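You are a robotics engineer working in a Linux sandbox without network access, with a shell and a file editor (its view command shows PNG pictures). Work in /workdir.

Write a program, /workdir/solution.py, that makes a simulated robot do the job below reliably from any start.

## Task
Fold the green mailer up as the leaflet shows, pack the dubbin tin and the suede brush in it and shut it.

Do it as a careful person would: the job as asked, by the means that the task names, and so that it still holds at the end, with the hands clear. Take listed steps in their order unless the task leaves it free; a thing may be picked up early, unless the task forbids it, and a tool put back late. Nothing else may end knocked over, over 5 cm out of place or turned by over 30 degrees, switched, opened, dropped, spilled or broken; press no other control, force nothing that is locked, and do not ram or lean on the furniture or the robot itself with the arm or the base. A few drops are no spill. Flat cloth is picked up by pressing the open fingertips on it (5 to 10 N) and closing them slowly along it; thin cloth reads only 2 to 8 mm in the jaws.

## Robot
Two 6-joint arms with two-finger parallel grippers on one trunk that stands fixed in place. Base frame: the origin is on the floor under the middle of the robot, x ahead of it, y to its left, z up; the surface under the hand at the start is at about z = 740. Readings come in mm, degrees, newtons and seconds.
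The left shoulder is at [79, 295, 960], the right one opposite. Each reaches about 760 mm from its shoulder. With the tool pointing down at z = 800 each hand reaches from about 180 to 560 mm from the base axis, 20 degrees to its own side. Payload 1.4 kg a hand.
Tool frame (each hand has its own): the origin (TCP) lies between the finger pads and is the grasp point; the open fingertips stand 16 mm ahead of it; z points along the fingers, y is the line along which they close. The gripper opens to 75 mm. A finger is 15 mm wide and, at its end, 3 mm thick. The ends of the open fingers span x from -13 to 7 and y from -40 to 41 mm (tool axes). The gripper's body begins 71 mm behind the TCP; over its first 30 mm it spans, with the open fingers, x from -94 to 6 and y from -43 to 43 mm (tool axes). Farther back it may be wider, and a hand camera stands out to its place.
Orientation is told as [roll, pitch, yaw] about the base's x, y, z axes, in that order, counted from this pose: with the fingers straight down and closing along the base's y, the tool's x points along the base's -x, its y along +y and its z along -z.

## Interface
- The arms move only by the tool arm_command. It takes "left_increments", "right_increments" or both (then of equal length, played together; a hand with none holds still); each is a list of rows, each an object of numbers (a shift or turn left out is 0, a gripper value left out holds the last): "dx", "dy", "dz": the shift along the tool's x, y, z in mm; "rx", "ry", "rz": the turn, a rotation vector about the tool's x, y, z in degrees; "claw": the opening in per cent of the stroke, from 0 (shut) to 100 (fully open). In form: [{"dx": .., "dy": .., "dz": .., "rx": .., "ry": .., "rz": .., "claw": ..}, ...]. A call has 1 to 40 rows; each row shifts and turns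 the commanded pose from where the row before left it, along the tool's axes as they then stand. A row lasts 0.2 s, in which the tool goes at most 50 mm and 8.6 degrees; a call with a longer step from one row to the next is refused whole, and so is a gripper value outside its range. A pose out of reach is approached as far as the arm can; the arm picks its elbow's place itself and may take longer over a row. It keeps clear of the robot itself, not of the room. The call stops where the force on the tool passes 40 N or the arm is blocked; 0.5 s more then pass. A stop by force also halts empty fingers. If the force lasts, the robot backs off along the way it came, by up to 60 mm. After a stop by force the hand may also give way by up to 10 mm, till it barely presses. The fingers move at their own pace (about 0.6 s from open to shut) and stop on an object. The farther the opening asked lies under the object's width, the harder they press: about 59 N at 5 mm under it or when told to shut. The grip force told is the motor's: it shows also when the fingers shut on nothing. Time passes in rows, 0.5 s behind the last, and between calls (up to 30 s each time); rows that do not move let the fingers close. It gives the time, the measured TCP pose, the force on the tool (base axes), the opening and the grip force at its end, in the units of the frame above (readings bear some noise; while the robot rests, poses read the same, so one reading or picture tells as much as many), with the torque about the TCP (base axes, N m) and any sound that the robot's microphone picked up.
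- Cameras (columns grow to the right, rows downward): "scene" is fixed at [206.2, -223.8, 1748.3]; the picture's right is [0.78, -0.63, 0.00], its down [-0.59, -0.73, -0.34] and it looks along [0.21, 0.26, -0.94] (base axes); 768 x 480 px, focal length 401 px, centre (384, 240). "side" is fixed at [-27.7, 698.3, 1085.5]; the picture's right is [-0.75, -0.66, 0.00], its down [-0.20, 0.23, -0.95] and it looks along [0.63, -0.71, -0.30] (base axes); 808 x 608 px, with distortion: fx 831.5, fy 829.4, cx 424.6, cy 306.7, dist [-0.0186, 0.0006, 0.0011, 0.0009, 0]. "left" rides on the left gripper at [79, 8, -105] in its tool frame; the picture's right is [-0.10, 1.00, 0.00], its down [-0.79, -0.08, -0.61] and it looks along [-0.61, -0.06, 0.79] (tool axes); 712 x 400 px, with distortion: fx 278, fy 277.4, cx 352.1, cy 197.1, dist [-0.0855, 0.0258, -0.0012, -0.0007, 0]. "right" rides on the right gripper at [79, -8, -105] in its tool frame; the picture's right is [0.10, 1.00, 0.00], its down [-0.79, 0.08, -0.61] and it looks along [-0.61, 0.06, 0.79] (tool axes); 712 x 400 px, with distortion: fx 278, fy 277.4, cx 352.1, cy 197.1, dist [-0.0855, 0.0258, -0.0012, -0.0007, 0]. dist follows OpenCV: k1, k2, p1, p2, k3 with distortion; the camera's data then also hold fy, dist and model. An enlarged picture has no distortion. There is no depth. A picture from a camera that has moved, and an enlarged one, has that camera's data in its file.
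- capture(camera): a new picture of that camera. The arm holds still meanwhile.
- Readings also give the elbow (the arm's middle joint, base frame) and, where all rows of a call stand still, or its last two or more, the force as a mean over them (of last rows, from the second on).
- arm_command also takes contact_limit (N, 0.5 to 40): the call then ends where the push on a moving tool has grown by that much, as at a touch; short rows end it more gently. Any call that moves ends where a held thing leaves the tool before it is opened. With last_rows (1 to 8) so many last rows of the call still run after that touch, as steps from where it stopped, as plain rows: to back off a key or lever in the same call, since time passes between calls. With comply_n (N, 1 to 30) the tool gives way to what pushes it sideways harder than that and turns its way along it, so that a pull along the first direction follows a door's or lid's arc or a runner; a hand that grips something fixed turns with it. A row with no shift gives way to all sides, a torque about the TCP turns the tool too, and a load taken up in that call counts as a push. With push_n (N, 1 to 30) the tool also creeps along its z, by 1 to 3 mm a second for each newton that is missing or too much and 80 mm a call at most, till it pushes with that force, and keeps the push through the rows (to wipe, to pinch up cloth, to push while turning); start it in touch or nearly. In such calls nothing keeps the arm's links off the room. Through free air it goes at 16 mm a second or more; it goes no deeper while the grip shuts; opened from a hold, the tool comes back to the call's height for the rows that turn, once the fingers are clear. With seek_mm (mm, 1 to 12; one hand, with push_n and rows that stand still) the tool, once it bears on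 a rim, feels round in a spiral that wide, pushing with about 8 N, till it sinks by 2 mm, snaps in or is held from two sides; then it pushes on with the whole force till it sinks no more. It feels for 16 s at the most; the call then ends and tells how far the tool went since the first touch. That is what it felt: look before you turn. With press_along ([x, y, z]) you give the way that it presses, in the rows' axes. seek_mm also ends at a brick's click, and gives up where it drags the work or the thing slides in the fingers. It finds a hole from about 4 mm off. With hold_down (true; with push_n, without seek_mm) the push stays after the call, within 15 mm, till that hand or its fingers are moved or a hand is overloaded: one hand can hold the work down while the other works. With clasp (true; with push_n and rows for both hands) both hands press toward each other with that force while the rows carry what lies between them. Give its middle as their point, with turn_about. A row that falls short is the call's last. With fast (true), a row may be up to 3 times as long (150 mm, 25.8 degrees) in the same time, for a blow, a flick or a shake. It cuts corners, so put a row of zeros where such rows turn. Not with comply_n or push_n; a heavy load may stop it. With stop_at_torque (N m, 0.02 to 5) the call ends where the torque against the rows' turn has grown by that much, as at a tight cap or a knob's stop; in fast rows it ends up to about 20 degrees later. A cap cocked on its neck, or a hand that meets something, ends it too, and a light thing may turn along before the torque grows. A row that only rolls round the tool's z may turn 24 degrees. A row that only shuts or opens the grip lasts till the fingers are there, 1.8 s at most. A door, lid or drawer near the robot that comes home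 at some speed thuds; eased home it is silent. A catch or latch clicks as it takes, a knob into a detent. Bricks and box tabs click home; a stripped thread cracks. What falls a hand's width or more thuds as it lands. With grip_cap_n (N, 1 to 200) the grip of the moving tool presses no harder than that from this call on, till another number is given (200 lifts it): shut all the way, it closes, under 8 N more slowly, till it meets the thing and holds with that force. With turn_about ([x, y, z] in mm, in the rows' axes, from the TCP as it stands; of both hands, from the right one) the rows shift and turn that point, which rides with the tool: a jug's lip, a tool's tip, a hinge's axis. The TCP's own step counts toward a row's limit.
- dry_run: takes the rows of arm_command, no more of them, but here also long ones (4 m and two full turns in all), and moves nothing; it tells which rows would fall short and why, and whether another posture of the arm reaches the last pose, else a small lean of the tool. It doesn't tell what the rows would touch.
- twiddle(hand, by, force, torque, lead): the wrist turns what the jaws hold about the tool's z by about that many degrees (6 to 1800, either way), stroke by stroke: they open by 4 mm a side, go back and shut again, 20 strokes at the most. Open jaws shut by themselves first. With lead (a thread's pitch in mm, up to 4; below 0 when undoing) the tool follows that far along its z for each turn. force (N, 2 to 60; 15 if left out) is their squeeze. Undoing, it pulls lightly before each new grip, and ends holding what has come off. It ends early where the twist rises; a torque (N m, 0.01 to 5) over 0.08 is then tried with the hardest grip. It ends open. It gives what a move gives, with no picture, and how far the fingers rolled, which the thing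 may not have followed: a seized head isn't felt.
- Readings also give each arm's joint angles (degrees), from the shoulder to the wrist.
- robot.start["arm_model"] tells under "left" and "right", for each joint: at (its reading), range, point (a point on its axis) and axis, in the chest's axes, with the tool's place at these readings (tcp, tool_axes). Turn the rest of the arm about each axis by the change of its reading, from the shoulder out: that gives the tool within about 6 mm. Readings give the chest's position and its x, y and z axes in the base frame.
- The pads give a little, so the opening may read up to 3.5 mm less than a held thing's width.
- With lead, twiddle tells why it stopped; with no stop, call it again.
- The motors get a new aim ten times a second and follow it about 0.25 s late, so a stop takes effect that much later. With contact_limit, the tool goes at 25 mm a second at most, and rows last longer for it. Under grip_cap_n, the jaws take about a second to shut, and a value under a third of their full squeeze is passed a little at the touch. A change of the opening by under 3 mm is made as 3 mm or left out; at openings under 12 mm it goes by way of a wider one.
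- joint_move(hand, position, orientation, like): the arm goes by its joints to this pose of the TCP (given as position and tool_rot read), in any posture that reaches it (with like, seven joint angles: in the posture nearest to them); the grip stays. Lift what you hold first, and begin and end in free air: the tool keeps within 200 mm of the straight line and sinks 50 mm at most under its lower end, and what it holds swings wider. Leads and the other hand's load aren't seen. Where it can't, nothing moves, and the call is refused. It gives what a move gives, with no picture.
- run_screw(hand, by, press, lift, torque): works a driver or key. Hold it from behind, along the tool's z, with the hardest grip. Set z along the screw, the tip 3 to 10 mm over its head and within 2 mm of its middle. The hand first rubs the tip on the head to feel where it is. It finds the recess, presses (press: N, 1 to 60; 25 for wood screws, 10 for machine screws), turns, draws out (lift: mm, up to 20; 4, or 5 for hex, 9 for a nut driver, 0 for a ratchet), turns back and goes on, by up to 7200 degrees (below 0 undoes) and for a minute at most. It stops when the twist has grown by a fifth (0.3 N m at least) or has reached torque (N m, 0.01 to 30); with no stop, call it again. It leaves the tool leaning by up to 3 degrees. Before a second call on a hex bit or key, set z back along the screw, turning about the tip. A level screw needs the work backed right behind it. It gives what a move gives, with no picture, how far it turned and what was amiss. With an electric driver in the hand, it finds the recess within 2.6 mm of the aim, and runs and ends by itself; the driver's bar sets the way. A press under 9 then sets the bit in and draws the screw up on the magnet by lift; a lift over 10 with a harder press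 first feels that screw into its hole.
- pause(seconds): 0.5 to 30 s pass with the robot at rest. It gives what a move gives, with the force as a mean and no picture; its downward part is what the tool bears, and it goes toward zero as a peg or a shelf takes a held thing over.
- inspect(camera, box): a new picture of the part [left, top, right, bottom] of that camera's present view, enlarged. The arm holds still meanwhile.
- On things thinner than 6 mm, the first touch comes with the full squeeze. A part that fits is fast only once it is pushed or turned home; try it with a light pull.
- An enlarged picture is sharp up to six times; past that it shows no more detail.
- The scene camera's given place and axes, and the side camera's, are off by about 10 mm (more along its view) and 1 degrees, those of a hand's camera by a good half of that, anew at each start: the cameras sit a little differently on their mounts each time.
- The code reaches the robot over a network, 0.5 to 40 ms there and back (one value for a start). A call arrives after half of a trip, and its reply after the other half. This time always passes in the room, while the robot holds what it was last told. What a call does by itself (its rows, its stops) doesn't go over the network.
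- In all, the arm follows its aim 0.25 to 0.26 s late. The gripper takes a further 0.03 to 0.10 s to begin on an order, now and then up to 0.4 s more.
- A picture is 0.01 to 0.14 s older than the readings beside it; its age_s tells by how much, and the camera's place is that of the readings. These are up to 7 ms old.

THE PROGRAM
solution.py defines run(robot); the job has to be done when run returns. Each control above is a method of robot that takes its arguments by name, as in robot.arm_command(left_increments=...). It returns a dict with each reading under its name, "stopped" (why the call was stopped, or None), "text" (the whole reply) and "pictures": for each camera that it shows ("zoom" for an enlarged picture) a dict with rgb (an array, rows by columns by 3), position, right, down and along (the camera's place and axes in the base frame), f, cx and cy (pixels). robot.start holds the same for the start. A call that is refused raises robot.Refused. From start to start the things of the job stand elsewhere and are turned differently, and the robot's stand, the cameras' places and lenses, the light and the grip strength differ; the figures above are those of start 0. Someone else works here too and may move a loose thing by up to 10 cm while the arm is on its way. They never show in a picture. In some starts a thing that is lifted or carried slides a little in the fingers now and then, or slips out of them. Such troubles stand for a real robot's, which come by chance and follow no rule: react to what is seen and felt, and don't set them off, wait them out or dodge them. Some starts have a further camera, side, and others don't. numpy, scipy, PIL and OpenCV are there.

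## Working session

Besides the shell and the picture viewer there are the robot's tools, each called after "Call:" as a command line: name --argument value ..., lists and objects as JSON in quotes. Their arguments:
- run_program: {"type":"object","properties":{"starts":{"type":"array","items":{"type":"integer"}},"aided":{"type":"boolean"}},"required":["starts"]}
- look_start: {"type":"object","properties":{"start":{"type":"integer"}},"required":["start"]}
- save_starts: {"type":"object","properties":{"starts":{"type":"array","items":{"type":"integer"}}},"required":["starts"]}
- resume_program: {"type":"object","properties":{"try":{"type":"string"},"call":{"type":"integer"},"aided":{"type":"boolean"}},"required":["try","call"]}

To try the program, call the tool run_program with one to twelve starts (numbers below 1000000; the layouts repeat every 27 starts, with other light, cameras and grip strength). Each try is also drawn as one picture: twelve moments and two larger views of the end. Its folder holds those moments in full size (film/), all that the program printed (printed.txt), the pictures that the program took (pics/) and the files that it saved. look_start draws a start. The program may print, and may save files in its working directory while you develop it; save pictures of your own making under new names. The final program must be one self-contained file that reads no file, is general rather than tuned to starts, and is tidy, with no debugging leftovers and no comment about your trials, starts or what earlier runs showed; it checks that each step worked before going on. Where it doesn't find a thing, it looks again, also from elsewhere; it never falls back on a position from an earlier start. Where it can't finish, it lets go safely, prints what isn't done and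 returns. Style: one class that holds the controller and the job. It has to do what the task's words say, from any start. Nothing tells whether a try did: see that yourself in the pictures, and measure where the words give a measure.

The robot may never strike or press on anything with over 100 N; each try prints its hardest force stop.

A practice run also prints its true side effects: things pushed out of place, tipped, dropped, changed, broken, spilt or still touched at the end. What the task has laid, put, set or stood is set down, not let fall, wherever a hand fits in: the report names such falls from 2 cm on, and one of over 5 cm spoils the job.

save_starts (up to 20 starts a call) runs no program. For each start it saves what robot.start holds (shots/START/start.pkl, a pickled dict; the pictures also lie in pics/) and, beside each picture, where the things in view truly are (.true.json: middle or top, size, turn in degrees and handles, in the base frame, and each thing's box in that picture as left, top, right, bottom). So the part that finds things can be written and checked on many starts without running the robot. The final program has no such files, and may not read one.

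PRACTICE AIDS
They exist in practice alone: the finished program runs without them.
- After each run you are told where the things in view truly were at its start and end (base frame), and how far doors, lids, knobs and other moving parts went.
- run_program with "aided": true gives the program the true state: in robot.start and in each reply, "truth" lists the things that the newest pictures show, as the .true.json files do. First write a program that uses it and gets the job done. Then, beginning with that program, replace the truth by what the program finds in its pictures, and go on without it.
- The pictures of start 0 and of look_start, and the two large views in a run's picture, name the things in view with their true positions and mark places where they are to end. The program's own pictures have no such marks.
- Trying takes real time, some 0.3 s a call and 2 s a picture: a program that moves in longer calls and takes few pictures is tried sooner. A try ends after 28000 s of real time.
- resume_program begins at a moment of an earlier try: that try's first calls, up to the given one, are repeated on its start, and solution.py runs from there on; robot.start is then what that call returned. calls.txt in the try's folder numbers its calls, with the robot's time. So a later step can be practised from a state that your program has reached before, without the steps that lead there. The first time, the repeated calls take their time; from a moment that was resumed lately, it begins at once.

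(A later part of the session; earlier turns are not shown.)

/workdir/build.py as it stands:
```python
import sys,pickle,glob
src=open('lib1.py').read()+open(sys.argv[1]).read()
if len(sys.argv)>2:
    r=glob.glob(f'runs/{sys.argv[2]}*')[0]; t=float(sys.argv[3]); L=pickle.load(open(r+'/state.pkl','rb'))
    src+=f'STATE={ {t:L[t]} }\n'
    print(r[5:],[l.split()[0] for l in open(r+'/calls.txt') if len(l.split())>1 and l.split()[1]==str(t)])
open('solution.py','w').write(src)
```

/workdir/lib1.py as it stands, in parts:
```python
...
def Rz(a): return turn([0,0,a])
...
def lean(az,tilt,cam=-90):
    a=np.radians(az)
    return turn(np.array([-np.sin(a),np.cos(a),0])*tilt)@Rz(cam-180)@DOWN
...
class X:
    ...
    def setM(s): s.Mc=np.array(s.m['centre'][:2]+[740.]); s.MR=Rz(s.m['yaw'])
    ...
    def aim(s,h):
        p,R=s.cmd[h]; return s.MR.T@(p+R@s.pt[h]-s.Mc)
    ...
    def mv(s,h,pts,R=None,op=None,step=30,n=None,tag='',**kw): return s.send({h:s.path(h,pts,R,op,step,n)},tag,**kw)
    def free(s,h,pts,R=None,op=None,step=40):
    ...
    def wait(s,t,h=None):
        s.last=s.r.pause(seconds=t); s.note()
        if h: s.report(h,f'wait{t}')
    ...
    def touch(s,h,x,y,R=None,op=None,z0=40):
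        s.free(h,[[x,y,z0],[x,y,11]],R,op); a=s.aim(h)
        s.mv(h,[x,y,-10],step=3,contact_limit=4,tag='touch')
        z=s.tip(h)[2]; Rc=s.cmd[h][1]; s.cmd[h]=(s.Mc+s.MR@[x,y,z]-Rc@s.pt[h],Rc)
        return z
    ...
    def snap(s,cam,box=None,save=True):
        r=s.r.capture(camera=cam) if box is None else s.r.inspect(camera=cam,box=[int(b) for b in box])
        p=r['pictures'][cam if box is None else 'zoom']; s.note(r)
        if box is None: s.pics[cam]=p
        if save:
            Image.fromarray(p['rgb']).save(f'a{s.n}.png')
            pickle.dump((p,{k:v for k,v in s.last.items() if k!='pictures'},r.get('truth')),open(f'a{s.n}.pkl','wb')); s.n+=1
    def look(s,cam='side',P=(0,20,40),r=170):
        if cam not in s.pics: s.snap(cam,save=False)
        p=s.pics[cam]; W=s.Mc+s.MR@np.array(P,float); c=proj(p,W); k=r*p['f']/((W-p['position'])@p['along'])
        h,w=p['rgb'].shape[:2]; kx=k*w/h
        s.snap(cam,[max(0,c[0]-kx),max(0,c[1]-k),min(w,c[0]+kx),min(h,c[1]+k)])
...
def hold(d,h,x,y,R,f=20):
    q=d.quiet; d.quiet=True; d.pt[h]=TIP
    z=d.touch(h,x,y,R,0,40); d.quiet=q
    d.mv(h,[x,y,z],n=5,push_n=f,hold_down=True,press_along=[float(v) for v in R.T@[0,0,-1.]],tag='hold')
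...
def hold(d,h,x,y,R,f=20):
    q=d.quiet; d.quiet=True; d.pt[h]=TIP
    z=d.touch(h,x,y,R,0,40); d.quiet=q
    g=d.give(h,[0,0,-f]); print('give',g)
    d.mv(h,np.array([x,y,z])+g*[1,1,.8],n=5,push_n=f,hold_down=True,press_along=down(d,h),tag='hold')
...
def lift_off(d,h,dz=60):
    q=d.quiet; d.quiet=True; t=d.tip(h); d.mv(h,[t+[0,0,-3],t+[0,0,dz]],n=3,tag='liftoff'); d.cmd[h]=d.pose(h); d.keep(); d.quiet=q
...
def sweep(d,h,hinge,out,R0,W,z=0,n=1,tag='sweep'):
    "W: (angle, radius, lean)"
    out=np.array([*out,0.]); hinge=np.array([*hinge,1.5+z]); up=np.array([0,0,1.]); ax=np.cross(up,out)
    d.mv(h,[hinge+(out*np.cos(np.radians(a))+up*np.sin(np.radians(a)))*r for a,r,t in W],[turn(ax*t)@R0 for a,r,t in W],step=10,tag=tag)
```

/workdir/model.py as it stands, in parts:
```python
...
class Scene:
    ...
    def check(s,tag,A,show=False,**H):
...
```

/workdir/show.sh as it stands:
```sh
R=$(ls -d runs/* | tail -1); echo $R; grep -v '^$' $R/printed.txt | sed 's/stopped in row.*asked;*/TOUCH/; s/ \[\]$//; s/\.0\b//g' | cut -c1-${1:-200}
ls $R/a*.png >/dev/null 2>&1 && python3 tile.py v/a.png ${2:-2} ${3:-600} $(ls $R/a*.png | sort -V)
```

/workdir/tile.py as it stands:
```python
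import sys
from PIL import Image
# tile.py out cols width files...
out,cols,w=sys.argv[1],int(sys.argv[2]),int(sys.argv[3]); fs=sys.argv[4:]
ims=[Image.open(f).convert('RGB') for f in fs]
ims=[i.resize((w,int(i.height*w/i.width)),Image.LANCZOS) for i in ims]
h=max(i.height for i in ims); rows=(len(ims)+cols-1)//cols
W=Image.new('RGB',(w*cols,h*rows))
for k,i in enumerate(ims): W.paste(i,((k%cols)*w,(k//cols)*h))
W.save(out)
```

Call:
resume_program --try "032_start1" --call 46 --aided true

```text
start 1: the program ran to its end; ended at 210 s after 34 calls; force stops 0; side effects: care box is still touched; care box front is still touched; picture: runs/033_start1/film.png
truly, at the start (base frame, mm): green mailer middle [440.0, 87.0, 741.0], turned -177.0 degrees; dubbin tin middle [496.0, 318.0, 750.0], turned -97.0 degrees; green mailer inside top [440.0, 83.0, 743.0], turned -177.0 degrees; suede brush middle [582.0, -161.0, 752.0], turned -90.0 degrees; boot stud middle [458.0, -550.0, 870.0], turned -90.0 degrees; scrap tray middle [410.0, -415.0, 752.0], turned -90.0 degrees; worn stud middle [502.0, -550.0, 866.0], turned -90.0 degrees; green mailer tuck flap middle [453.0, -140.0, 741.0], turned to -0.0 degrees (shut 90.0, open 0.0); green mailer right lid wing middle [355.0, -74.0, 741.0], turned to 0.0 degrees (shut 90.0, open 0.0); green mailer right front ear middle [328.0, 157.0, 741.0], turned to -0.0 degrees (shut 90.0, open 0.0); green mailer lid middle [449.0, -67.0, 741.0], turned to -0.0 degrees (shut 90.0, open 0.0)
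truly, at the end (base frame, mm): green mailer middle [444.0, 68.0, 741.0], turned -177.0 degrees; dubbin tin middle [496.0, 318.0, 750.0], turned -97.0 degrees; green mailer inside top [444.0, 64.0, 743.0], turned -177.0 degrees; suede brush middle [582.0, -161.0, 752.0], turned -90.0 degrees; green mailer front wall middle [442.0, 108.0, 762.0], turned to 123.2 degrees (shut 90.0, open 0.0); green mailer back wall middle [448.0, -5.0, 756.0], turned to 36.5 degrees (shut 90.0, open 0.0); green mailer right front ear middle [334.0, 103.0, 761.0], turned to 0.0 degrees (shut 90.0, open 0.0); green mailer right outer wall middle [331.0, 62.0, 742.0], turned to 0.5 degrees (shut 90.0, open 0.0); green mailer left outer wall middle [557.0, 74.0, 742.0], turned to 0.5 degrees (shut 90.0, open 0.0); green mailer left front ear middle [549.0, 115.0, 761.0], turned to 0.0 degrees (shut 90.0, open 0.0); green mailer right wall top middle [303.0, 61.0, 742.0], turned to -0.0 degrees (shut 90.0, open 0.0); green mailer right back ear middle [340.0, -10.0, 756.0], turned to 0.7 degrees (shut 90.0, open 0.0); green mailer lid middle [450.0, -48.0, 817.0], turned to 27.1 degrees (shut 90.0, open 0.0); green mailer left back ear middle [556.0, 2.0, 755.0], turned to 0.0 degrees (shut 90.0, open 0.0); green mailer left wall top middle [585.0, 76.0, 742.0], turned to -0.0 degrees (shut 90.0, open 0.0); green mailer right inner wall middle [276.0, 59.0, 742.0], turned to -0.0 degrees (shut 90.0, open 0.0)
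truly, parts that move: green mailer tuck flap turns from 90 (shut) to 0 (open) degrees: -0 at the start, -26.2 to 16.6 on the way, -6.2 at the end; green mailer right lid wing turns from 90 (shut) to 0 (open) degrees: 0 at the start, 0 to 0 on the way, -0 at the end; green mailer right front ear turns from 90 (shut) to 0 (open) degrees: -0 at the start, -0.2 to -0 on the way, 0 at the end; green mailer lid turns from 90 (shut) to 0 (open) degrees: -0 at the start, -0 to 44.5 on the way, 27.1 at the end; green mailer front wall turns from 90 (shut) to 0 (open) degrees: 0 at the start, 0 to 124.1 on the way, 123.2 at the end; green mailer left front ear turns from 90 (shut) to 0 (open) degrees: -0 at the start, -0.1 to -0 on the way, 0 at the end; green mailer left outer wall turns from 90 (shut) to 0 (open) degrees: -0 at the start, -0 to 3.3 on the way, 0.5 at the end; green mailer right outer wall turns from 90 (shut) to 0 (open) degrees: -0 at the start, -0 to 3.2 on the way, 0.5 at the end
```

```bash
cd /workdir; sh show.sh
```

```text
runs/033_start1
restored
resync left [ 4.1 -4.2  4.5] [ 1.5 -0.2  0.8]
[69.2] touch l at 26 -114 4.1 e(-1 -1 -14) F(-2 -0 -1) op0 | F=10 B=36 lid=27 tuck=-6 rbe=1 M=(444,68,741,-177,0) stopped i
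resync right [-3.8  3.7 -6.7] [-0.4  0.4 -0.2]
give [  9.2  20.3 -30.5]
[78.6] hold r at 2 9 0.2 e(7 21 -13) F(-2 7 25) op0 |  
[80.9] sweep l at 28 -91 16.9 e(-3 6 7) F(-1 -7 -1) op0 | F=28  other -1 6 21
[83.5] sweep l at 29 -40 31.7 e(-4 8 1) F(2 -5 3) op0 | F=113  other -2 6 21
[85] push l at 29 -38 30.4 e(-4 6 3) F(3 -5 3) op0 | F=118  other -1 5 21
[87.3] rel0.5 l at 24 -81 35.7 e(1 -1 3) F(-2 0 -1) op0 | F=64  other -1 6 21
[88.5] again l at 33 -37 32.1 e(-8 5 1) F(3 -5 2) op0 | F=120  other -1 4 20
[95.1] rel5 l at 25 -81 34.6 e(0 -1 4) F(-2 0 -1) op0 | F=71  other -2 6 22
[96.2] again l at 33 -36 31.6 e(-8 4 2) F(3 -4 2) op0 | F=122  other -2 5 21
[112.8] rel15 l at 24 -81 33.4 e(1 -1 5) F(-2 0 -1) op0 | F=73  other -2 6 22
[114] again l at 32 -37 32.8 e(-7 5 0) F(4 -4 2) op0 | F=119  other -2 4 21
[145.6] rel30 l at 22 -81 36.2 e(3 -0 2) F(0 1 1) op0 | F=73  other -1 6 22
[146.7] again l at 32 -35 33 e(-7 4 0) F(3 -3 3) op0 | F=121  other -2 4 20
[208.9] rel60 l at 23 -81 33.9 e(2 -1 4) F(-0 -0 0) op0 | F=73  other -2 6 22
[210] again l at 32 -35 31.3 e(-7 3 2) F(2 -3 2) op0 | F=123  other -1 4 21
END F=123 B=36 lid=27 tuck=-6 rbe=1 M=(444,68,741,-177,0)
```

View /workdir/runs/033_start1/film.png

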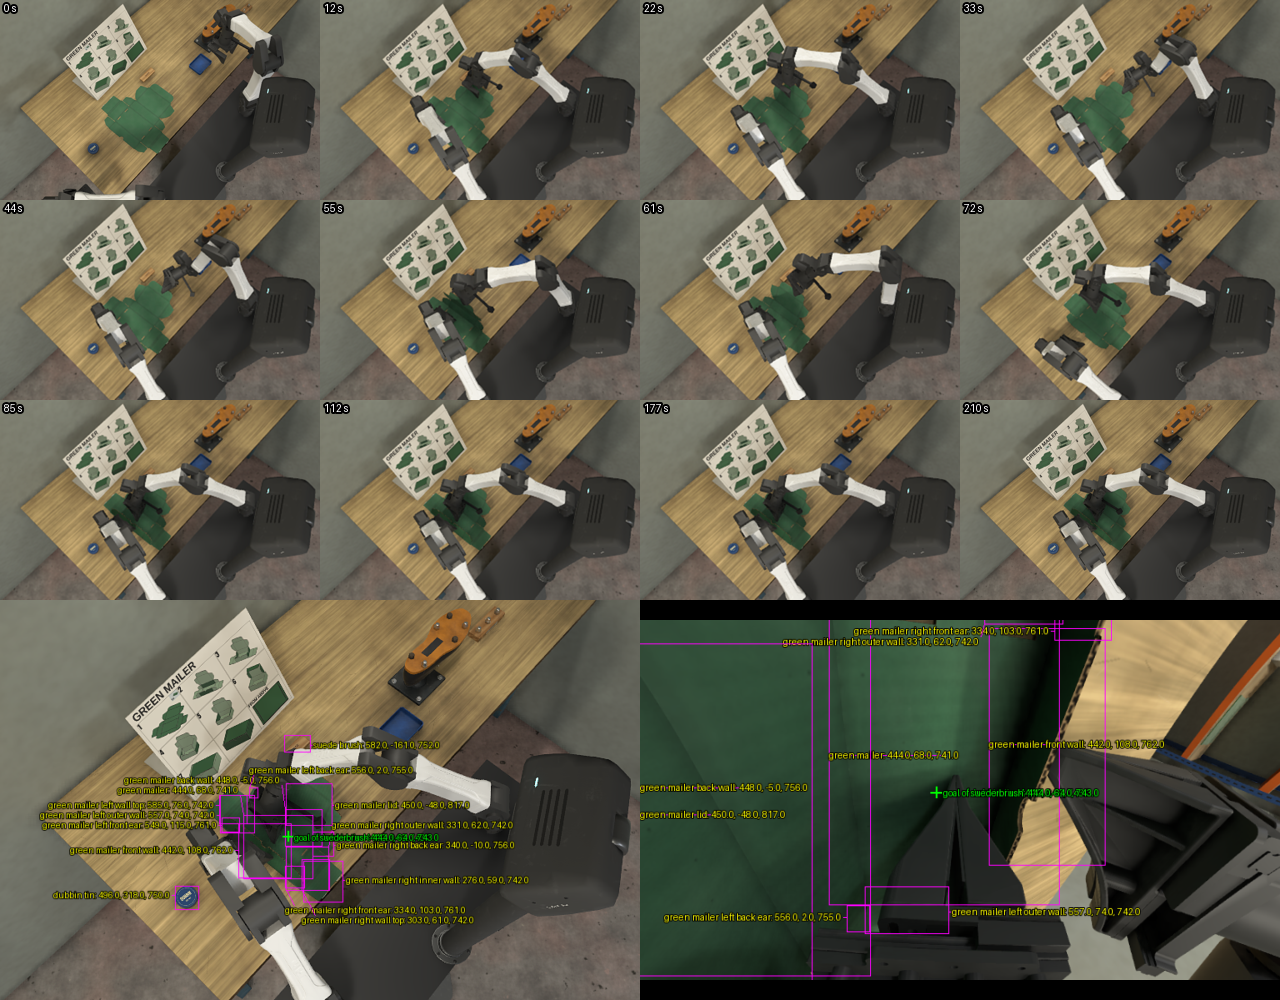

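```bash
cd /workdir
cat > e5.py <<'E'
def go(d):
    d.snap('right',save=False); d.setM(); lift_off(d,'left',70); h='left'; o='right'; R0=lean(0,0,0); U=lean(-90,50,0)
    d.free(h,[[25,-100,80],[25,-120,50]],U,0); z=d.touch(h,25,-115,U,0)
    d.free(o,[[0,60,200],[0,10,120]],lean(90,25,0),0); hold(d,o,0,10,lean(90,25,0),20); d.snap(h,save=False); d.setM()
    sweep(d,h,(25,-53.5),(0,-1),R0,[(0,55,50),(0,42,50),(15,39,50),(30,36,50),(50,35,48),(70,35,45),(90,35,42),(110,35,38),(130,35,33),(150,35,28),(165,35,28)],z)
    d.mv(h,d.aim(h),n=5,push_n=9,tag='push'); d.wait(10,h); b=d.aim(h)
    d.mv(h,[b+[0,-20,20],b+[0,-60,30],[0,-120,100]],tag='rel')
    lift_off(d,o,100); d.free(o,[[0,60,220],[0,230,220]]); U=lean(90,55,0); d.free(o,[[0,230,120],[0,170,40]],U)
    hold(d,h,0,-8,lean(-90,25,0),20) if d.free(h,[[0,-40,120],[0,-8,70]],lean(-90,25,0)) is None else 0
    d.snap(o,save=False); d.setM(); d.look('side',(0,20,80),200)
    sweep(d,o,(0,53.5),(0,1),R0,[(12,70,55),(22,42,55),(40,36,52),(55,35,48),(70,35,45),(90,35,42)],z);d.look('side',(0,20,80),200)
    sweep(d,o,(0,53.5),(0,1),R0,[(110,35,38),(130,35,33)],z)
    sweep(d,o,(0,53.5),(0,1),R0,[(150,35,28),(165,35,28)],z)
    d.mv(o,d.aim(o),n=5,push_n=9,tag='push'); d.look('side',(0,20,80),200); d.wait(10,o); b=d.aim(o)
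    d.mv(o,[b+[0,20,20],b+[0,70,25],[0,180,60]],lean(90,45,0),tag='rel'); d.look('side',(0,20,80),200)
E
python3 build.py e5.py 032 61.1
```

```text
032_start1 ['45', '46']
```

Call:
resume_program --try "032_start1" --call 46 --aided true

```text
start 1: the program ran to its end; ended at 136 s after 43 calls; force stops 0; side effects: care box is still touched; picture: runs/034_start1/film.png
truly, at the start (base frame, mm): green mailer middle [440.0, 87.0, 741.0], turned -177.0 degrees; dubbin tin middle [496.0, 318.0, 750.0], turned -97.0 degrees; green mailer inside top [440.0, 83.0, 743.0], turned -177.0 degrees; suede brush middle [582.0, -161.0, 752.0], turned -90.0 degrees; boot stud middle [458.0, -550.0, 870.0], turned -90.0 degrees; scrap tray middle [410.0, -415.0, 752.0], turned -90.0 degrees; worn stud middle [502.0, -550.0, 866.0], turned -90.0 degrees; green mailer tuck flap middle [453.0, -140.0, 741.0], turned to -0.0 degrees (shut 90.0, open 0.0); green mailer right lid wing middle [355.0, -74.0, 741.0], turned to 0.0 degrees (shut 90.0, open 0.0); green mailer right front ear middle [328.0, 157.0, 741.0], turned to -0.0 degrees (shut 90.0, open 0.0); green mailer lid middle [449.0, -67.0, 741.0], turned to -0.0 degrees (shut 90.0, open 0.0)
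truly, at the end (base frame, mm): green mailer middle [445.0, 74.0, 741.0], turned -176.0 degrees; dubbin tin middle [496.0, 318.0, 750.0], turned -97.0 degrees; green mailer inside top [445.0, 70.0, 743.0], turned -176.0 degrees; suede brush middle [582.0, -161.0, 752.0], turned -90.0 degrees; green mailer front wall middle [442.0, 130.0, 766.0], turned to 84.0 degrees (shut 90.0, open 0.0); green mailer back wall middle [449.0, 16.0, 766.0], turned to 78.5 degrees (shut 90.0, open 0.0); green mailer left outer wall middle [558.0, 81.0, 742.0], turned to 0.1 degrees (shut 90.0, open 0.0); green mailer left front ear middle [549.0, 139.0, 764.0], turned to -4.3 degrees (shut 90.0, open 0.0); green mailer right outer wall middle [332.0, 67.0, 741.0], turned to 0.0 degrees (shut 90.0, open 0.0); green mailer right front ear middle [334.0, 125.0, 764.0], turned to -4.3 degrees (shut 90.0, open 0.0); green mailer lid middle [450.0, -1.0, 840.0], turned to -2.5 degrees (shut 90.0, open 0.0); green mailer left back ear middle [557.0, 23.0, 764.0], turned to -1.3 degrees (shut 90.0, open 0.0); green mailer right back ear middle [341.0, 9.0, 764.0], turned to -1.3 degrees (shut 90.0, open 0.0); green mailer left wall top middle [586.0, 83.0, 742.0], turned to -0.0 degrees (shut 90.0, open 0.0); green mailer tuck flap middle [451.0, -21.0, 910.0], turned to -6.3 degrees (shut 90.0, open 0.0); green mailer right wall top middle [305.0, 65.0, 742.0], turned to 0.0 degrees (shut 90.0, open 0.0)
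truly, parts that move: green mailer tuck flap turns from 90 (shut) to 0 (open) degrees: -0 at the start, -6.3 to -0 on the way, -6.3 at the end; green mailer right lid wing turns from 90 (shut) to 0 (open) degrees: 0 at the start, 0 to 0 on the way, -0 at the end; green mailer right front ear turns from 90 (shut) to 0 (open) degrees: -0 at the start, -16.3 to -0 on the way, -4.3 at the end; green mailer lid turns from 90 (shut) to 0 (open) degrees: -0 at the start, -23.2 to 28.5 on the way, -2.5 at the end; green mailer back wall turns from 90 (shut) to 0 (open) degrees: 37.5 at the start, 36.6 to 135.7 on the way, 78.5 at the end; green mailer front wall turns from 90 (shut) to 0 (open) degrees: 10 at the start, 10 to 141.8 on the way, 84 at the end; green mailer left outer wall turns from 90 (shut) to 0 (open) degrees: 0.6 at the start, 0.1 to 0.6 on the way, 0.1 at the end; green mailer left back ear turns from 90 (shut) to 0 (open) degrees: 0 at the start, -2.6 to 0 on the way, -1.3 at the end
```

```bash
cd /workdir; sh show.sh
```

```text
runs/034_start1
restored
resync left [ 4.1 -4.3  4.6] [ 1.4 -0.2  0.7]
[69.2] touch l at 26 -115 3.9 e(-1 -0 -14) F(1 -0 -0) op0 | F=10 B=37 lid=27 tuck=-6 rbe=1 M=(444,68,741,-177,0) stopped i
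resync right [-3.4  3.5 -5.9] [-0.4  0.5 -0.4]
give [  8.4  19.9 -30.2]
[77.7] hold r at 1 8 0.7 e(7 21 -17) F(-2 7 25) op0 | M=(444,69,741,-177,0) 
[82.6] sweep l at 31 -29 20.6 e(-6 9 -6) F(1 -11 15) op0 | F=140 lfe=-8 rfe=-8  other -2 5 22
[84.1] push l at 30 -29 20.6 e(-5 9 -6) F(-1 -7 9) op0 | F=142 lfe=-15 rfe=-15  other -1 7 21
[94.7] wait10 l at 30 -28 20.6 e(-5 9 -6) F(-1 -7 7) op0 | lfe=-16 rfe=-16  other -1 7 21
[96.4] rel l at -3 -120 101.5 e(3 0 -1) F(-1 -0 -1) op0 | F=84 lfe=-4 rfe=-4  other -0 7 20
resync right [4.1 2.9 3.6] [-1.9 -0.6 -1.2]
resync right [ 1.8 -3.1  4.5] [-0.1 -0.4  0.9]
resync left [ 5.4 -1.1  9.4] [-1.2 -1.  -0.2]
give [  5.5 -16.  -22.4]
[114.7] hold l at 1 -10 -0.5 e(4 -14 -12) F(-2 -7 26) op0 | M=(445,74,741,-176,0) 
[118.7] sweep r at 2 58 37.2 e(-2 -4 3) F(5 4 -0) op0 | B=78  other -2 -5 21
[120.5] sweep r at 2 37 34.4 e(-2 -6 -2) F(3 7 5) op0 | B=111 lid=16  other -2 -3 21
[121.6] sweep r at 2 27 23.3 e(-2 -7 -9) F(3 8 14) op0 | B=135 lid=-22 lbe=-1 rbe=-1  other -3 -5 20
[123.1] push r at 1 27 24.2 e(-1 -8 -10) F(-4 6 10) op0 | B=136 lid=-23 lbe=-3 rbe=-3  other -2 -6 20
[134.1] wait10 r at 2 27 24.1 e(-2 -8 -10) F(-2 5 8) op0 |   other -2 -5 20
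[136.4] rel r at -2 184 60.7 e(2 -4 -1) F(0 -0 -1) op0 | B=78 lid=-2 lbe=-1 rbe=-1  other -1 -6 22
END F=84 B=78 lid=-2 tuck=-6 lfe=-4 rfe=-4 lbe=-1 rbe=-1 M=(445,74,741,-176,0)
```

View /workdir/v/a.png

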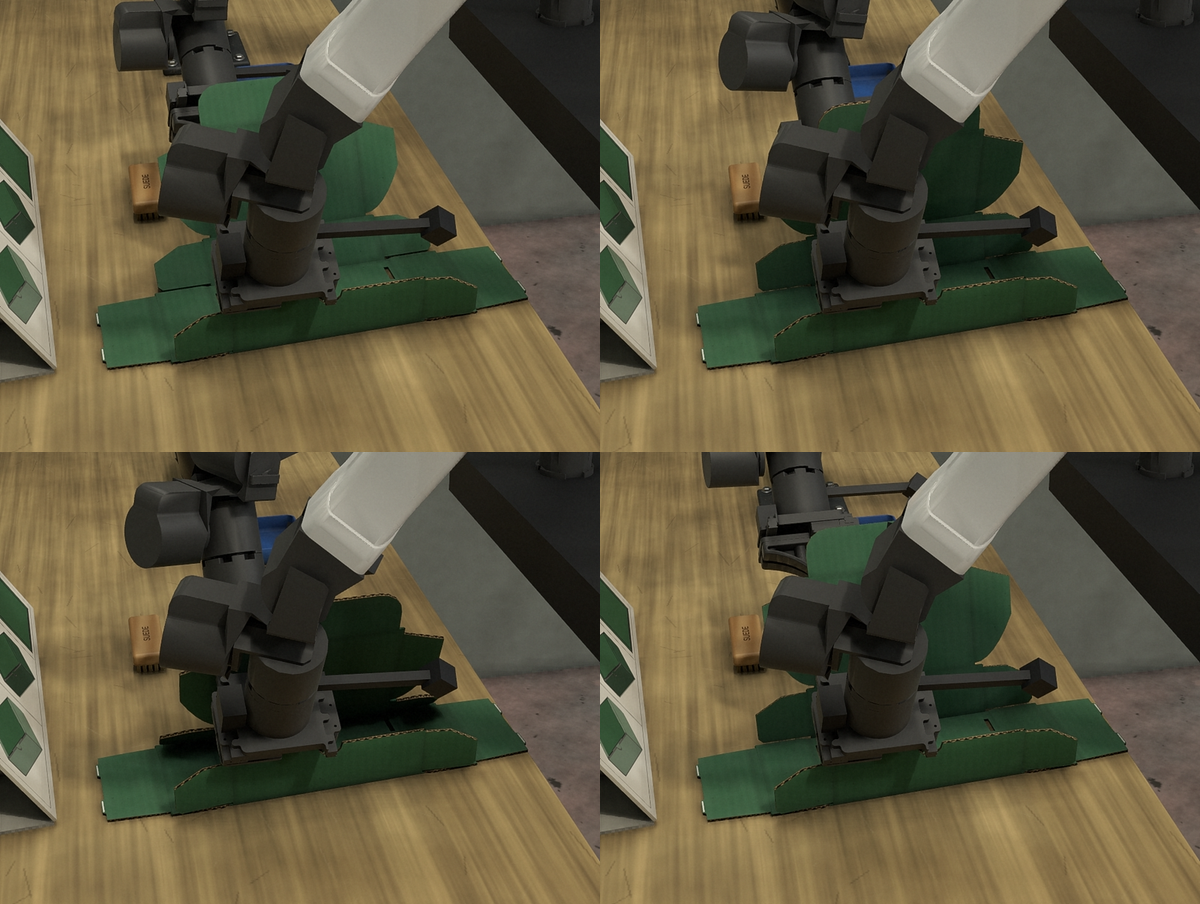

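```bash
cd /workdir
sed -n 1,200p model.py | cut -c1-220
```

```text
"""offline kinematics, geometry and viewer"""
import numpy as np, pickle, cv2
from scipy.spatial import ConvexHull
from lib0 import *
def mir(p): return [(-x,y) for x,y in p][::-1]
def flip(p): return [(x,-y) for x,y in p][::-1]
EAR=[(84.8,56.5),(129.6,56.5),(133.4,60.5),(133.4,83.4),(108.7,97.7),(84.8,99)]
WING=[(76.8,105.3),(84,106.6),(89,109.5),(97,116.2),(106,128.5),(116.6,148.3),(116.6,185.1),(76.8,199.5)]
def rect(x0,x1,y0,y1): return [(x0,y0),(x1,y0),(x1,y1),(x0,y1)]
TK=[(72.3,206.1),(72.3,228),(70.7,235),(66.2,242),(59,247),(51,248.5)]
P={'base':(None,None,None,rect(-88.2,88.2,-53.5,53.5)),
 'F':('base',(0,-53.5),(-1,0),rect(-84.8,84.8,-101,-53.5)),
 'B':('base',(0,53.5),(1,0),rect(-84.8,84.8,53.5,102.6)),
 'lid':('B',(0,102.6),(1,0),rect(-76.8,76.8,102.6,206.1)),
 'tuck':('lid',(0,206.1),(1,0),TK+mir(TK))}
for s,l,m in((1,'r',lambda p:p),(-1,'l',mir)):
    L=l.upper(); ax=(0,-s)
    P[l+'fe']=('F',(s*84.8,0),ax,m(flip(EAR))); P[l+'be']=('B',(s*84.8,0),ax,m(EAR))
    P[L+'O']=('base',(s*88.2,0),ax,m(rect(88.2,137.3,-54,54)))
    P[L+'T']=(L+'O',(s*137.3,0),ax,m(rect(137.3,144,-50.2,50.2)))
    P[L+'I']=(L+'T',(s*144,0),ax,m([(144,-49.7),(189.8,-47),(189.8,47),(144,49.7)]))
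    P[l+'w']=('lid',(s*76.8,0),ax,m(WING))
def fk_panels(A):
    T={'base':(np.eye(3),np.zeros(3))}
    for k,(par,pv,ax,poly) in P.items():
        if par is None: continue
        R=Rot.from_rotvec(np.array([*ax,0.])*A.get(k,0),degrees=True).as_matrix(); c=np.array([*pv,1.5])
        Rp,tp=T[par]; T[k]=(Rp@R,Rp@(c-R@c)+tp)
    return T
def onpanel(A,k,x,y,z=1.5):
    R,t=fk_panels(A)[k]; return R@np.array([x,y,z],float)+t
def mailer_parts(A,Mc,MR):
    out={}
    for k,(R,t) in fk_panels(A).items():
        v=np.array([(x,y,z) for x,y in P[k][3] for z in(0,3)],float)
        out[k]=(v@R.T+t)@MR.T+Mc
    return out
def box(x0,x1,y0,y1,z0,z1): return np.array([(x,y,z) for x in(x0,x1) for y in(y0,y1) for z in(z0,z1)],float)
def cyl(a,b,r,n=10):
    a=np.array(a,float);b=np.array(b,float);F=frame(b-a,[.31,.52,.8]);t=np.arange(n)*2*np.pi/n
    c=r*(np.cos(t)[:,None]*F[:,0]+np.sin(t)[:,None]*F[:,1]); return np.vstack([a+c,b+c])
# finger cross-sections: z, xmin, xmax, thickness
FS=[(16,-7,5,2.6),(-8,-29,6,7),(-34,-54,6,17),(-50,-92,6,23),(-60,-94,6,23)]
def gripper_parts(op,hand):
    o={}
    for s in(1,-1):
        for i in range(len(FS)-1):
            o[f'f{"+" if s>0 else "-"}{i}']=np.array([(x,s*(op/2+y),z) for z,x0,x1,t in FS[i:i+2] for x in(x0,x1) for y in(0,t)],float)
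    o['body']=box(-94,6,-41,41,-86,-60)
    o['motor']=cyl((-44,0,-86),(-44,0,-200),30); o['plug']=box(-94,-72,-20,20,-112,-86)
    cy=8 if hand=='left' else -8
    Rc=np.array([[-.1,1,0],[-.79,-.08,-.61],[-.61,-.06,.79]])
    o['cam']=box(-13,13,-13,13,-26,0)@Rc+[79,cy,-105]
    o['stalk']=cyl((-20,0,-122),(82,cy,-116),6,4)
    return o
AM=pickle.load(open('/workdir/shots/0/start.pkl','rb'))['arm_model']
def fk(hand,q):
    m=AM[hand]; R=np.eye(3); t=np.array([0,0,960.]); Ts=[]
    for i in range(7):
        if i!=2:
            r=Rot.from_rotvec(unit(m['axis'][i])*(q[i]-m['at'][i]),degrees=True).as_matrix(); c=np.array(m['point'][i])
            t=R@(c-r@c)+t; R=R@r
        Ts.append((R,t))
    return R@m['tcp']+t,R@np.array(m['tool_axes']).T,Ts
J=[0,1,3,4,5,6]
def ik(hand,p,Rt,q0=None):
    m=AM[hand]; q=np.array(m['at'] if q0 is None else q0,float); lo,hi=np.array(m['range']).T; lo[3]=20
    for it in range(150):
        pp,R,Ts=fk(hand,q)
        e=np.r_[p-pp,150*Rot.from_matrix(Rt@R.T).as_rotvec()]
        if np.linalg.norm(e)<.3: break
        Jm=np.zeros((6,6))
        for k,i in enumerate(J):
            a=Ts[i][0]@m['axis'][i]; c=Ts[i][0]@m['point'][i]+Ts[i][1]
            Jm[:,k]=np.r_[np.cross(a,pp-c),150*a]
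        dq=np.degrees(np.linalg.solve(Jm.T@Jm+25*np.eye(6),Jm.T@e)); dq*=min(1,15/max(abs(dq).max(),1e-9))
        q[J]+=dq; q=np.clip(q,lo,hi)
    return q,np.linalg.norm(e)
def arm_parts(hand,p,R,op,q0=None):
    q,e=ik(hand,p,R,q0); m=AM[hand]; _,_,Ts=fk(hand,q)
    c=[Ts[i][0]@m['point'][i]+Ts[i][1] for i in range(7)]; a=[Ts[i][0]@m['axis'][i] for i in range(7)]
    o={k:v@R.T+p for k,v in gripper_parts(op,hand).items()}
    up=unit(np.cross(c[4]-c[3],a[3]))
    o['upper']=cyl(c[1],c[3],38); o['fore']=cyl(c[3]+up*50*np.sign(up[2]),c[4],36); o['wp']=cyl(c[4]-a[4]*38,c[4]+a[4]*38,36)
    w=c[5]-a[5]*((c[5]-c[4])@a[5]); dr=unit(c[5]-w)
    o['wy']=cyl(w+dr*25,w+dr*85,32); o['wl']=cyl(c[4]+dr*20,w+dr*45,30)
    return o,q,e
def dist(A,B,it=40):
    "distance of two convex point sets (Gilbert); 0 if they overlap"
    v=A.mean(0)-B.mean(0)
    for _ in range(it):
        w=A[np.argmin(A@v)]-B[np.argmax(B@v)]; dv=v-w; n=dv@dv
        if n<1e-9 or v@dv<.05*np.linalg.norm(v): break
        v=v-dv*min(1,v@dv/n)
        if v@v<.01: return 0.
    u=unit(v); return max(0,(A@u).min()-(B@u).max(),np.linalg.norm(v)-1.5)
def nearest(a,b,lim=60,skip=()):
    out=[]
    for k,A in a.items():
        ra=np.linalg.norm(A-A.mean(0),axis=1).max()
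        for l,B in b.items():
            if l in skip or k in skip: continue
            if np.linalg.norm(A.mean(0)-B.mean(0))-ra-np.linalg.norm(B-B.mean(0),axis=1).max()>lim: continue
            out.append((round(float(dist(A,B))),k,l))
    return sorted(o for o in out if o[0]<lim)
def render(parts,eye,at,f=900,size=(500,400),up=(0,0,1)):
    eye=np.array(eye,float); z=unit(np.array(at)-eye); x=unit(np.cross(z,up)); y=np.cross(z,x)
    W,H=size; im=np.full((H,W,3),235,np.uint8); zb=np.zeros((H,W)); U,V=np.meshgrid(np.arange(W),np.arange(H))
    for v,col in parts:
        c=(v-eye)@np.stack([x,y,z],1)
        if c[:,2].min()<20: continue
        uv=c[:,:2]/c[:,2:]*f+[W/2,H/2]; h=ConvexHull(c)
        for s,eq in zip(h.simplices,h.equations):
            if eq[3]<=0: continue
            m=np.zeros((H,W),np.uint8); cv2.fillConvexPoly(m,np.round(uv[s]*8).astype(np.int32),1,shift=3); m=m>0
            iz=-(eq[0]*(U[m]-W/2)/f+eq[1]*(V[m]-H/2)/f+eq[2])/eq[3]; iz=np.clip(iz,1/c[s,2].max(),1/c[s,2].min())
            ok=iz>zb[m]; yy,xx=V[m][ok],U[m][ok]; zb[yy,xx]=iz[ok]
            im[yy,xx]=np.array(col)*(.55+.45*abs(eq[:3]@unit([.4,.7,.6])))
    return im
class Scene:
    def __init__(s,xc=420,yc=0,yaw=-90): s.Mc=np.array([xc,yc,740.]); s.MR=Rz(yaw); s.ims=[]
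    def check(s,tag,A,show=False,**H):
        mp=mailer_parts(A,s.Mc,s.MR); arms={}; txt=tag
        for h,(p,R,op,*pt) in H.items():
            Rw=s.MR@R; arms[h],q,e=arm_parts(h,s.Mc+s.MR@np.array(p,float)-Rw@(pt[0] if pt else TIP),Rw,op)
            low=min((v[:,2].min()-740,k) for k,v in arms[h].items() if k[:2] not in('f+','f-'))
            seen=set(); nn=[]
            for d_,a,b in nearest(arms[h],mp,15):
                if (a[:2],b) not in seen: seen.add((a[:2],b)); nn.append(f'{a}/{b}:{d_}')
            txt+=f"\n  {h[0]} q={np.round(q[J]).astype(int)} {'UNREACH %.0f'%e if e>1 else ''} low={low[0]:.0f}{low[1]} "+' '.join(nn)
            bm=nearest(arms[h],{'beam':box(-60,130,-480,480,850,900)},30,('upper',))
            if bm: txt+=f' BEAM{bm[0]}'
        if len(arms)==2: txt+=f"\n  LR {nearest(arms['left'],arms['right'])[:2]}"
        print(txt)
        if show:
            parts=[(v,(60,170,90)) for v in mp.values()]+[(v,(220,130,130) if h=='left' else (130,150,230)) for h in arms for v in arms[h].values()]
            c=s.Mc+[0,0,70]
            im=np.hstack([render(parts,c+e,c,1500,(420,330),up) for e,up in(([-1300,0,350],(0,0,1)),([0,-1300,250],(0,0,1)),([0,0,1500],(1,0,0)))])
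            cv2.putText(im,tag,(5,18),0,.6,(0,0,0),2); s.ims.append(im); cv2.imwrite('/workdir/v/m.png',np.vstack(s.ims)[...,::-1])
def lean(az,tilt,cam=-90):
    a=np.radians(az)
    return Rot.from_rotvec(np.array([-np.sin(a),np.cos(a),0])*tilt,degrees=True).as_matrix()@Rz(cam-180)@R0
def fpt(R,op,t): return np.array([0,np.sign(R[:,1]@np.array(t,float))*op/2,16.])
```

```bash
cd /workdir; cat > m1.py <<'E'
from model import *
S=Scene(420,0,-90); A=dict(F=84,B=78,lid=-2)
H=((-30,0,3),lean(190,32,180),0)
def ear(sy,a,r,z): # finger behind the ear
    a=np.radians(a); y0=56.5 if sy<0 else 58
    return (84.8+r*np.cos(a)+5*np.sin(a),sy*(y0-r*np.sin(a)+5*np.cos(a)),z)
for a in(-10,45,90,145):
    S.check(f'front {a}',dict(A,rfe=max(a,0)),a==145,left=H,right=(ear(-1,a,32,14),lean(0,40,0),0))
for a,az,t in((-15,0,45),(45,-10,42),(90,-25,42),(145,-35,42)):
    S.check(f'back {a}',dict(A,rfe=85,rbe=max(a,0)),a in(-15,145),left=H,right=(ear(1,a,32,14),lean(az,t,0),0))
E
python3 m1.py
```

```text
front -10
  l q=[ 32  40 107  10  67 -53]  low=51cam f+0/base:3 f-0/base:3
  r q=[ 19  27 130   8  53 -66]  low=42cam f-1/rfe:0 f+0/rfe:7 f-0/RO:12
  LR []
front 45
  l q=[ 32  40 107  10  67 -53]  low=51cam f+0/base:3 f-0/base:3
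  r q=[ 18  31 122  12  52 -67]  low=42cam f-0/rfe:0 f+0/rfe:1 f+0/RO:8 f-0/RO:8
  LR []
front 90
  l q=[ 32  40 107  10  67 -53]  low=51cam f+0/base:3 f-0/base:3
  r q=[ 21  34 117  12  53 -64]  low=42cam f+0/rfe:0 f-0/rfe:0 f+0/RO:8 f-0/RO:8 f+0/base:10 f-0/base:10
  LR [(51, 'body', 'f+2'), (51, 'body', 'f+3')]
front 145
  l q=[ 32  40 107  10  67 -53]  low=51cam f+0/base:3 f-0/base:3
  r q=[ 25  34 118   8  55 -58]  low=42cam f+0/rfe:0 f-0/rfe:0 f+1/F:8 f+0/base:9 f-0/base:9
  LR [(24, 'body', 'f+2'), (24, 'body', 'f+3')]
back -15
  l q=[ 32  40 107  10  67 -53]  low=51cam f+0/base:3 f-0/base:3
  r q=[ 12  49  90  30  46 -74]  low=30cam body/rw:0 f+1/rw:0 f-1/rw:0 f+0/rbe:2 f-0/rbe:7
  LR []
back 45
  l q=[ 32  40 107  10  67 -53]  low=51cam f+0/base:3 f-0/base:3
  r q=[ 15  39 110  10  53 -68]  low=39cam f+0/rbe:0 f-0/rbe:0 f+0/RO:8 f-0/RO:8 body/rw:11
  LR []
back 90
  l q=[ 32  40 107  10  67 -53]  low=51cam f+0/base:3 f-0/base:3
  r q=[ 22  33 124 -11  63 -60]  low=43cam f+0/rbe:0 f-0/rbe:0 f+0/RO:8 f-0/RO:8 f+0/base:9 f-0/base:10
  LR [(41, 'f-2', 'f+2'), (41, 'f-2', 'f+3')]
back 145
  l q=[ 32  40 107  10  67 -53]  low=51cam f+0/base:3 f-0/base:3
  r q=[ 29  35 123 -17  73 -55]  low=47cam f+0/rbe:0 f-0/rbe:0 f+0/base:8 f-0/base:9 body/rfe:10 f+1/rfe:11
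  LR [(4, 'f-2', 'f+2'), (4, 'f-2', 'f+3')]
```

View /workdir/v/m.png

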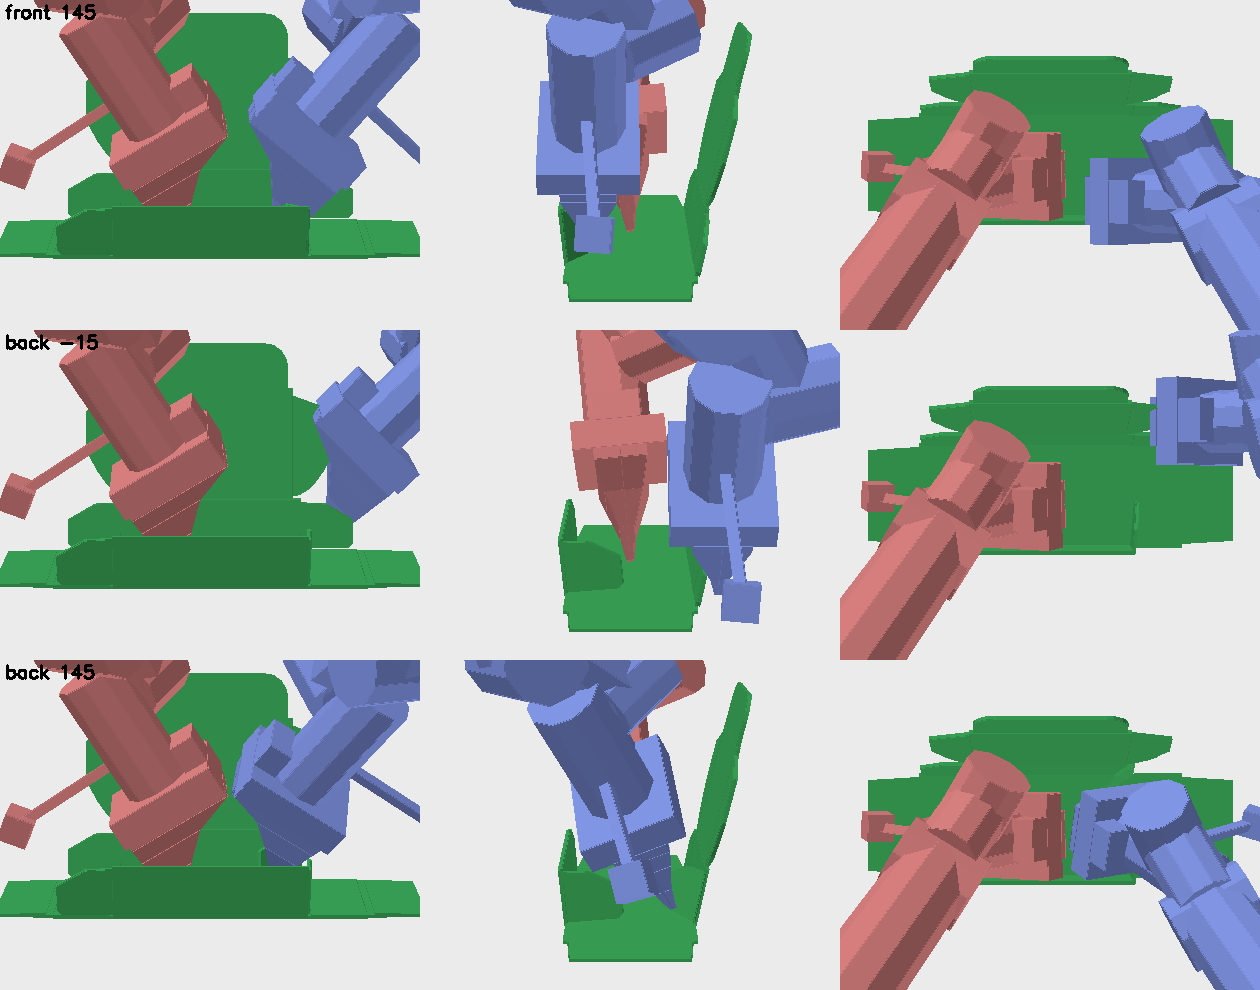

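```bash
cd /workdir; cat >> lib1.py <<'E'
def carry(d,h,g,R,x,y,yaw):
    "grip the front wall at g with orientation R, then bring the box to x,y,yaw"
    d.pt[h]=np.zeros(3); g=np.array(g,float)
    d.free(h,[g+[0,0,70],g+[0,0,40]],R,34); d.mv(h,g,tag='down')
    d.mv(h,g,op=0,n=6,grip_cap_n=15,tag='grip')
    c=d.MR.T@(np.array([x,y,740.])-d.Mc); da=(yaw-d.m['yaw']+180)%360-180; n=int(abs(da)/6)+3; T=np.arange(1,n+1)/n
    d.mv(h,[c*t+Rz(da*t)@g+[0,0,2] for t in T],[Rz(da*t)@R for t in T],n=1,tag='turn')
    d.mv(h,d.aim(h),op=34,n=4,tag='open'); d.mv(h,d.aim(h)+[0,0,80],tag='up'); d.snap(h,save=False); d.setM(); d.pt[h]=TIP
def side(s):
    "hand, other hand, point mirror, orientation maker for side s=+1 (right) or -1"
    return HANDS[s>0],HANDS[s<0],(lambda p:np.array(p,float)*[s,1,1]),(lambda az,t,cam:lean(az,t,cam) if s>0 else lean(180-az,t,180-cam))
def earpt(sy,a,r,z,off=6):
    a=np.radians(a); y0=56.5 if sy<0 else 59
    return [84.8+r*np.cos(a)+off*np.sin(a),sy*(y0-r*np.sin(a)+off*np.cos(a)),z]
def ears(d,s,end=150):
    h,o,P,L=side(s); d.pt[h]=TIP
    d.free(o,[P([-70,-10,120]),P([-45,0,70])],L(190,28,180),0); hold(d,o,*P([-45,0,0])[:2],L(190,28,180),20)
    d.free(h,[P([150,-75,110]),P([120,-78,60]),P([120,-78,18])],L(0,40,0),0); d.snap(h,save=False); d.setM()
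    d.mv(h,[P(earpt(-1,a,33,18)) for a in (0,30,60,90)],step=10,tag='f90')
    d.mv(h,[P(earpt(-1,a,33,18)) for a in (120,end)],L(10,40,0),step=10,tag='fend'); d.snap(h); d.wait(8)
    d.mv(h,[P(earpt(-1,a,36,18)) for a in (120,90,60)],step=20,tag='frel')
    d.free(h,[P([160,0,30]),P([165,82,25]),P([124,82,24])],L(-20,45,0))
    d.mv(h,[P(earpt(1,a,36,22)) for a in (0,30)],step=10,tag='b30')
    d.mv(h,[P(earpt(1,a,33,18)) for a in (60,90)],L(-22,42,0),step=10,tag='b90')
    d.mv(h,[P(earpt(1,a,33,18)) for a in (120,end)],L(-32,42,0),step=10,tag='bend'); d.snap(h); d.wait(8)
    d.mv(h,[P(earpt(1,a,36,18)) for a in (120,90)]+[P([130,10,30]),P([150,0,90])],step=20,tag='brel')
E
cat > e5.py <<'E'
def go(d):
    d.snap('right',save=False); d.setM(); lift_off(d,'left',100); h='left'
    d.free('right',[[60,260,120],[120,330,200]],lean(90,10,0))
    carry(d,h,(0,-57,33),lean(-90,8,0),430,40,-135)
    d.free(h,[0,-80,170],lean(-90,8,-90)); d.free(h,[0,-80,150],lean(-90,8,180))
    carry(d,h,(0,-57,33),lean(-90,8,180),420,0,-90)
    d.free('right',[250,0,200],lean(0,30,0)); d.look('side',(0,20,80),200)
    ears(d,1); d.look('scene',(0,20,40),170)
E
python3 build.py e5.py 034 136.4
```

```text
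034_start1 ['88', '89']
```

Call:
resume_program --try "034_start1" --call 89 --aided true

```text
start 1: the program ran to its end; ended at 222 s after 51 calls; force stops 0; side effects: care box is still touched; picture: runs/035_start1/film.png
truly, at the start (base frame, mm): green mailer middle [440.0, 87.0, 741.0], turned -177.0 degrees; dubbin tin middle [496.0, 318.0, 750.0], turned -97.0 degrees; green mailer inside top [440.0, 83.0, 743.0], turned -177.0 degrees; suede brush middle [582.0, -161.0, 752.0], turned -90.0 degrees; boot stud middle [458.0, -550.0, 870.0], turned -90.0 degrees; scrap tray middle [410.0, -415.0, 752.0], turned -90.0 degrees; worn stud middle [502.0, -550.0, 866.0], turned -90.0 degrees; green mailer tuck flap middle [453.0, -140.0, 741.0], turned to -0.0 degrees (shut 90.0, open 0.0); green mailer right lid wing middle [355.0, -74.0, 741.0], turned to 0.0 degrees (shut 90.0, open 0.0); green mailer right front ear middle [328.0, 157.0, 741.0], turned to -0.0 degrees (shut 90.0, open 0.0); green mailer lid middle [449.0, -67.0, 741.0], turned to -0.0 degrees (shut 90.0, open 0.0)
truly, at the end (base frame, mm): green mailer middle [445.0, 0.0, 741.0], turned -83.0 degrees; dubbin tin middle [496.0, 318.0, 750.0], turned -97.0 degrees; green mailer inside top [448.0, 1.0, 743.0], turned -83.0 degrees; suede brush middle [582.0, -161.0, 752.0], turned -90.0 degrees; green mailer left outer wall middle [430.0, 112.0, 742.0], turned to 1.1 degrees (shut 90.0, open 0.0); green mailer left front ear middle [374.0, 100.0, 764.0], turned to -4.3 degrees (shut 90.0, open 0.0); green mailer front wall middle [389.0, -7.0, 766.0], turned to 84.3 degrees (shut 90.0, open 0.0); green mailer left back ear middle [491.0, 115.0, 763.0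], turned to -1.2 degrees (shut 90.0, open 0.0); green mailer back wall middle [505.0, 8.0, 765.0], turned to 72.8 degrees (shut 90.0, open 0.0); green mailer left wall top middle [427.0, 140.0, 742.0], turned to -0.0 degrees (shut 90.0, open 0.0); green mailer right front ear middle [406.0, -113.0, 765.0], turned to 7.7 degrees (shut 90.0, open 0.0); green mailer right inner wall middle [465.0, -167.0, 742.0], turned to 0.1 degrees (shut 90.0, open 0.0); green mailer right wall top middle [462.0, -140.0, 742.0], turned to 1.4 degrees (shut 90.0, open 0.0); green mailer left inner wall middle [424.0, 167.0, 743.0], turned to 0.0 degrees (shut 90.0, open 0.0); green mailer right outer wall middle [459.0, -112.0, 742.0], turned to 0.0 degrees (shut 90.0, open 0.0); green mailer left lid wing middle [518.0, 105.0, 838.0], turned to -0.3 degrees (shut 90.0, open 0.0)
truly, parts that move: green mailer tuck flap turns from 90 (shut) to 0 (open) degrees: -0 at the start, -6.3 to -0 on the way, -6.3 at the end; green mailer right lid wing turns from 90 (shut) to 0 (open) degrees: 0 at the start, 0 to 0 on the way, -0 at the end; green mailer right front ear turns from 90 (shut) to 0 (open) degrees: -0 at the start, -16.3 to 21.3 on the way, 7.7 at the end; green mailer lid turns from 90 (shut) to 0 (open) degrees: -0 at the start, -23.2 to 28.5 on the way, -2.7 at the end; green mailer back wall turns from 90 (shut) to 0 (open) degrees: 37.5 at the start, 36.6 to 135.7 on the way, 72.8 at the end; green mailer front wall turns from 90 (shut) to 0 (open) degrees: 10 at the start, 10 to 141.8 on the way, 84.3 at the end; green mailer left outer wall turns from 90 (shut) to 0 (open) degrees: 0.6 at the start, 0 to 1.2 on the way, 1.1 at the end; green mailer left back ear turns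 from 90 (shut) to 0 (open) degrees: 0 at the start, -2.6 to 0 on the way, -1.2 at the end
```

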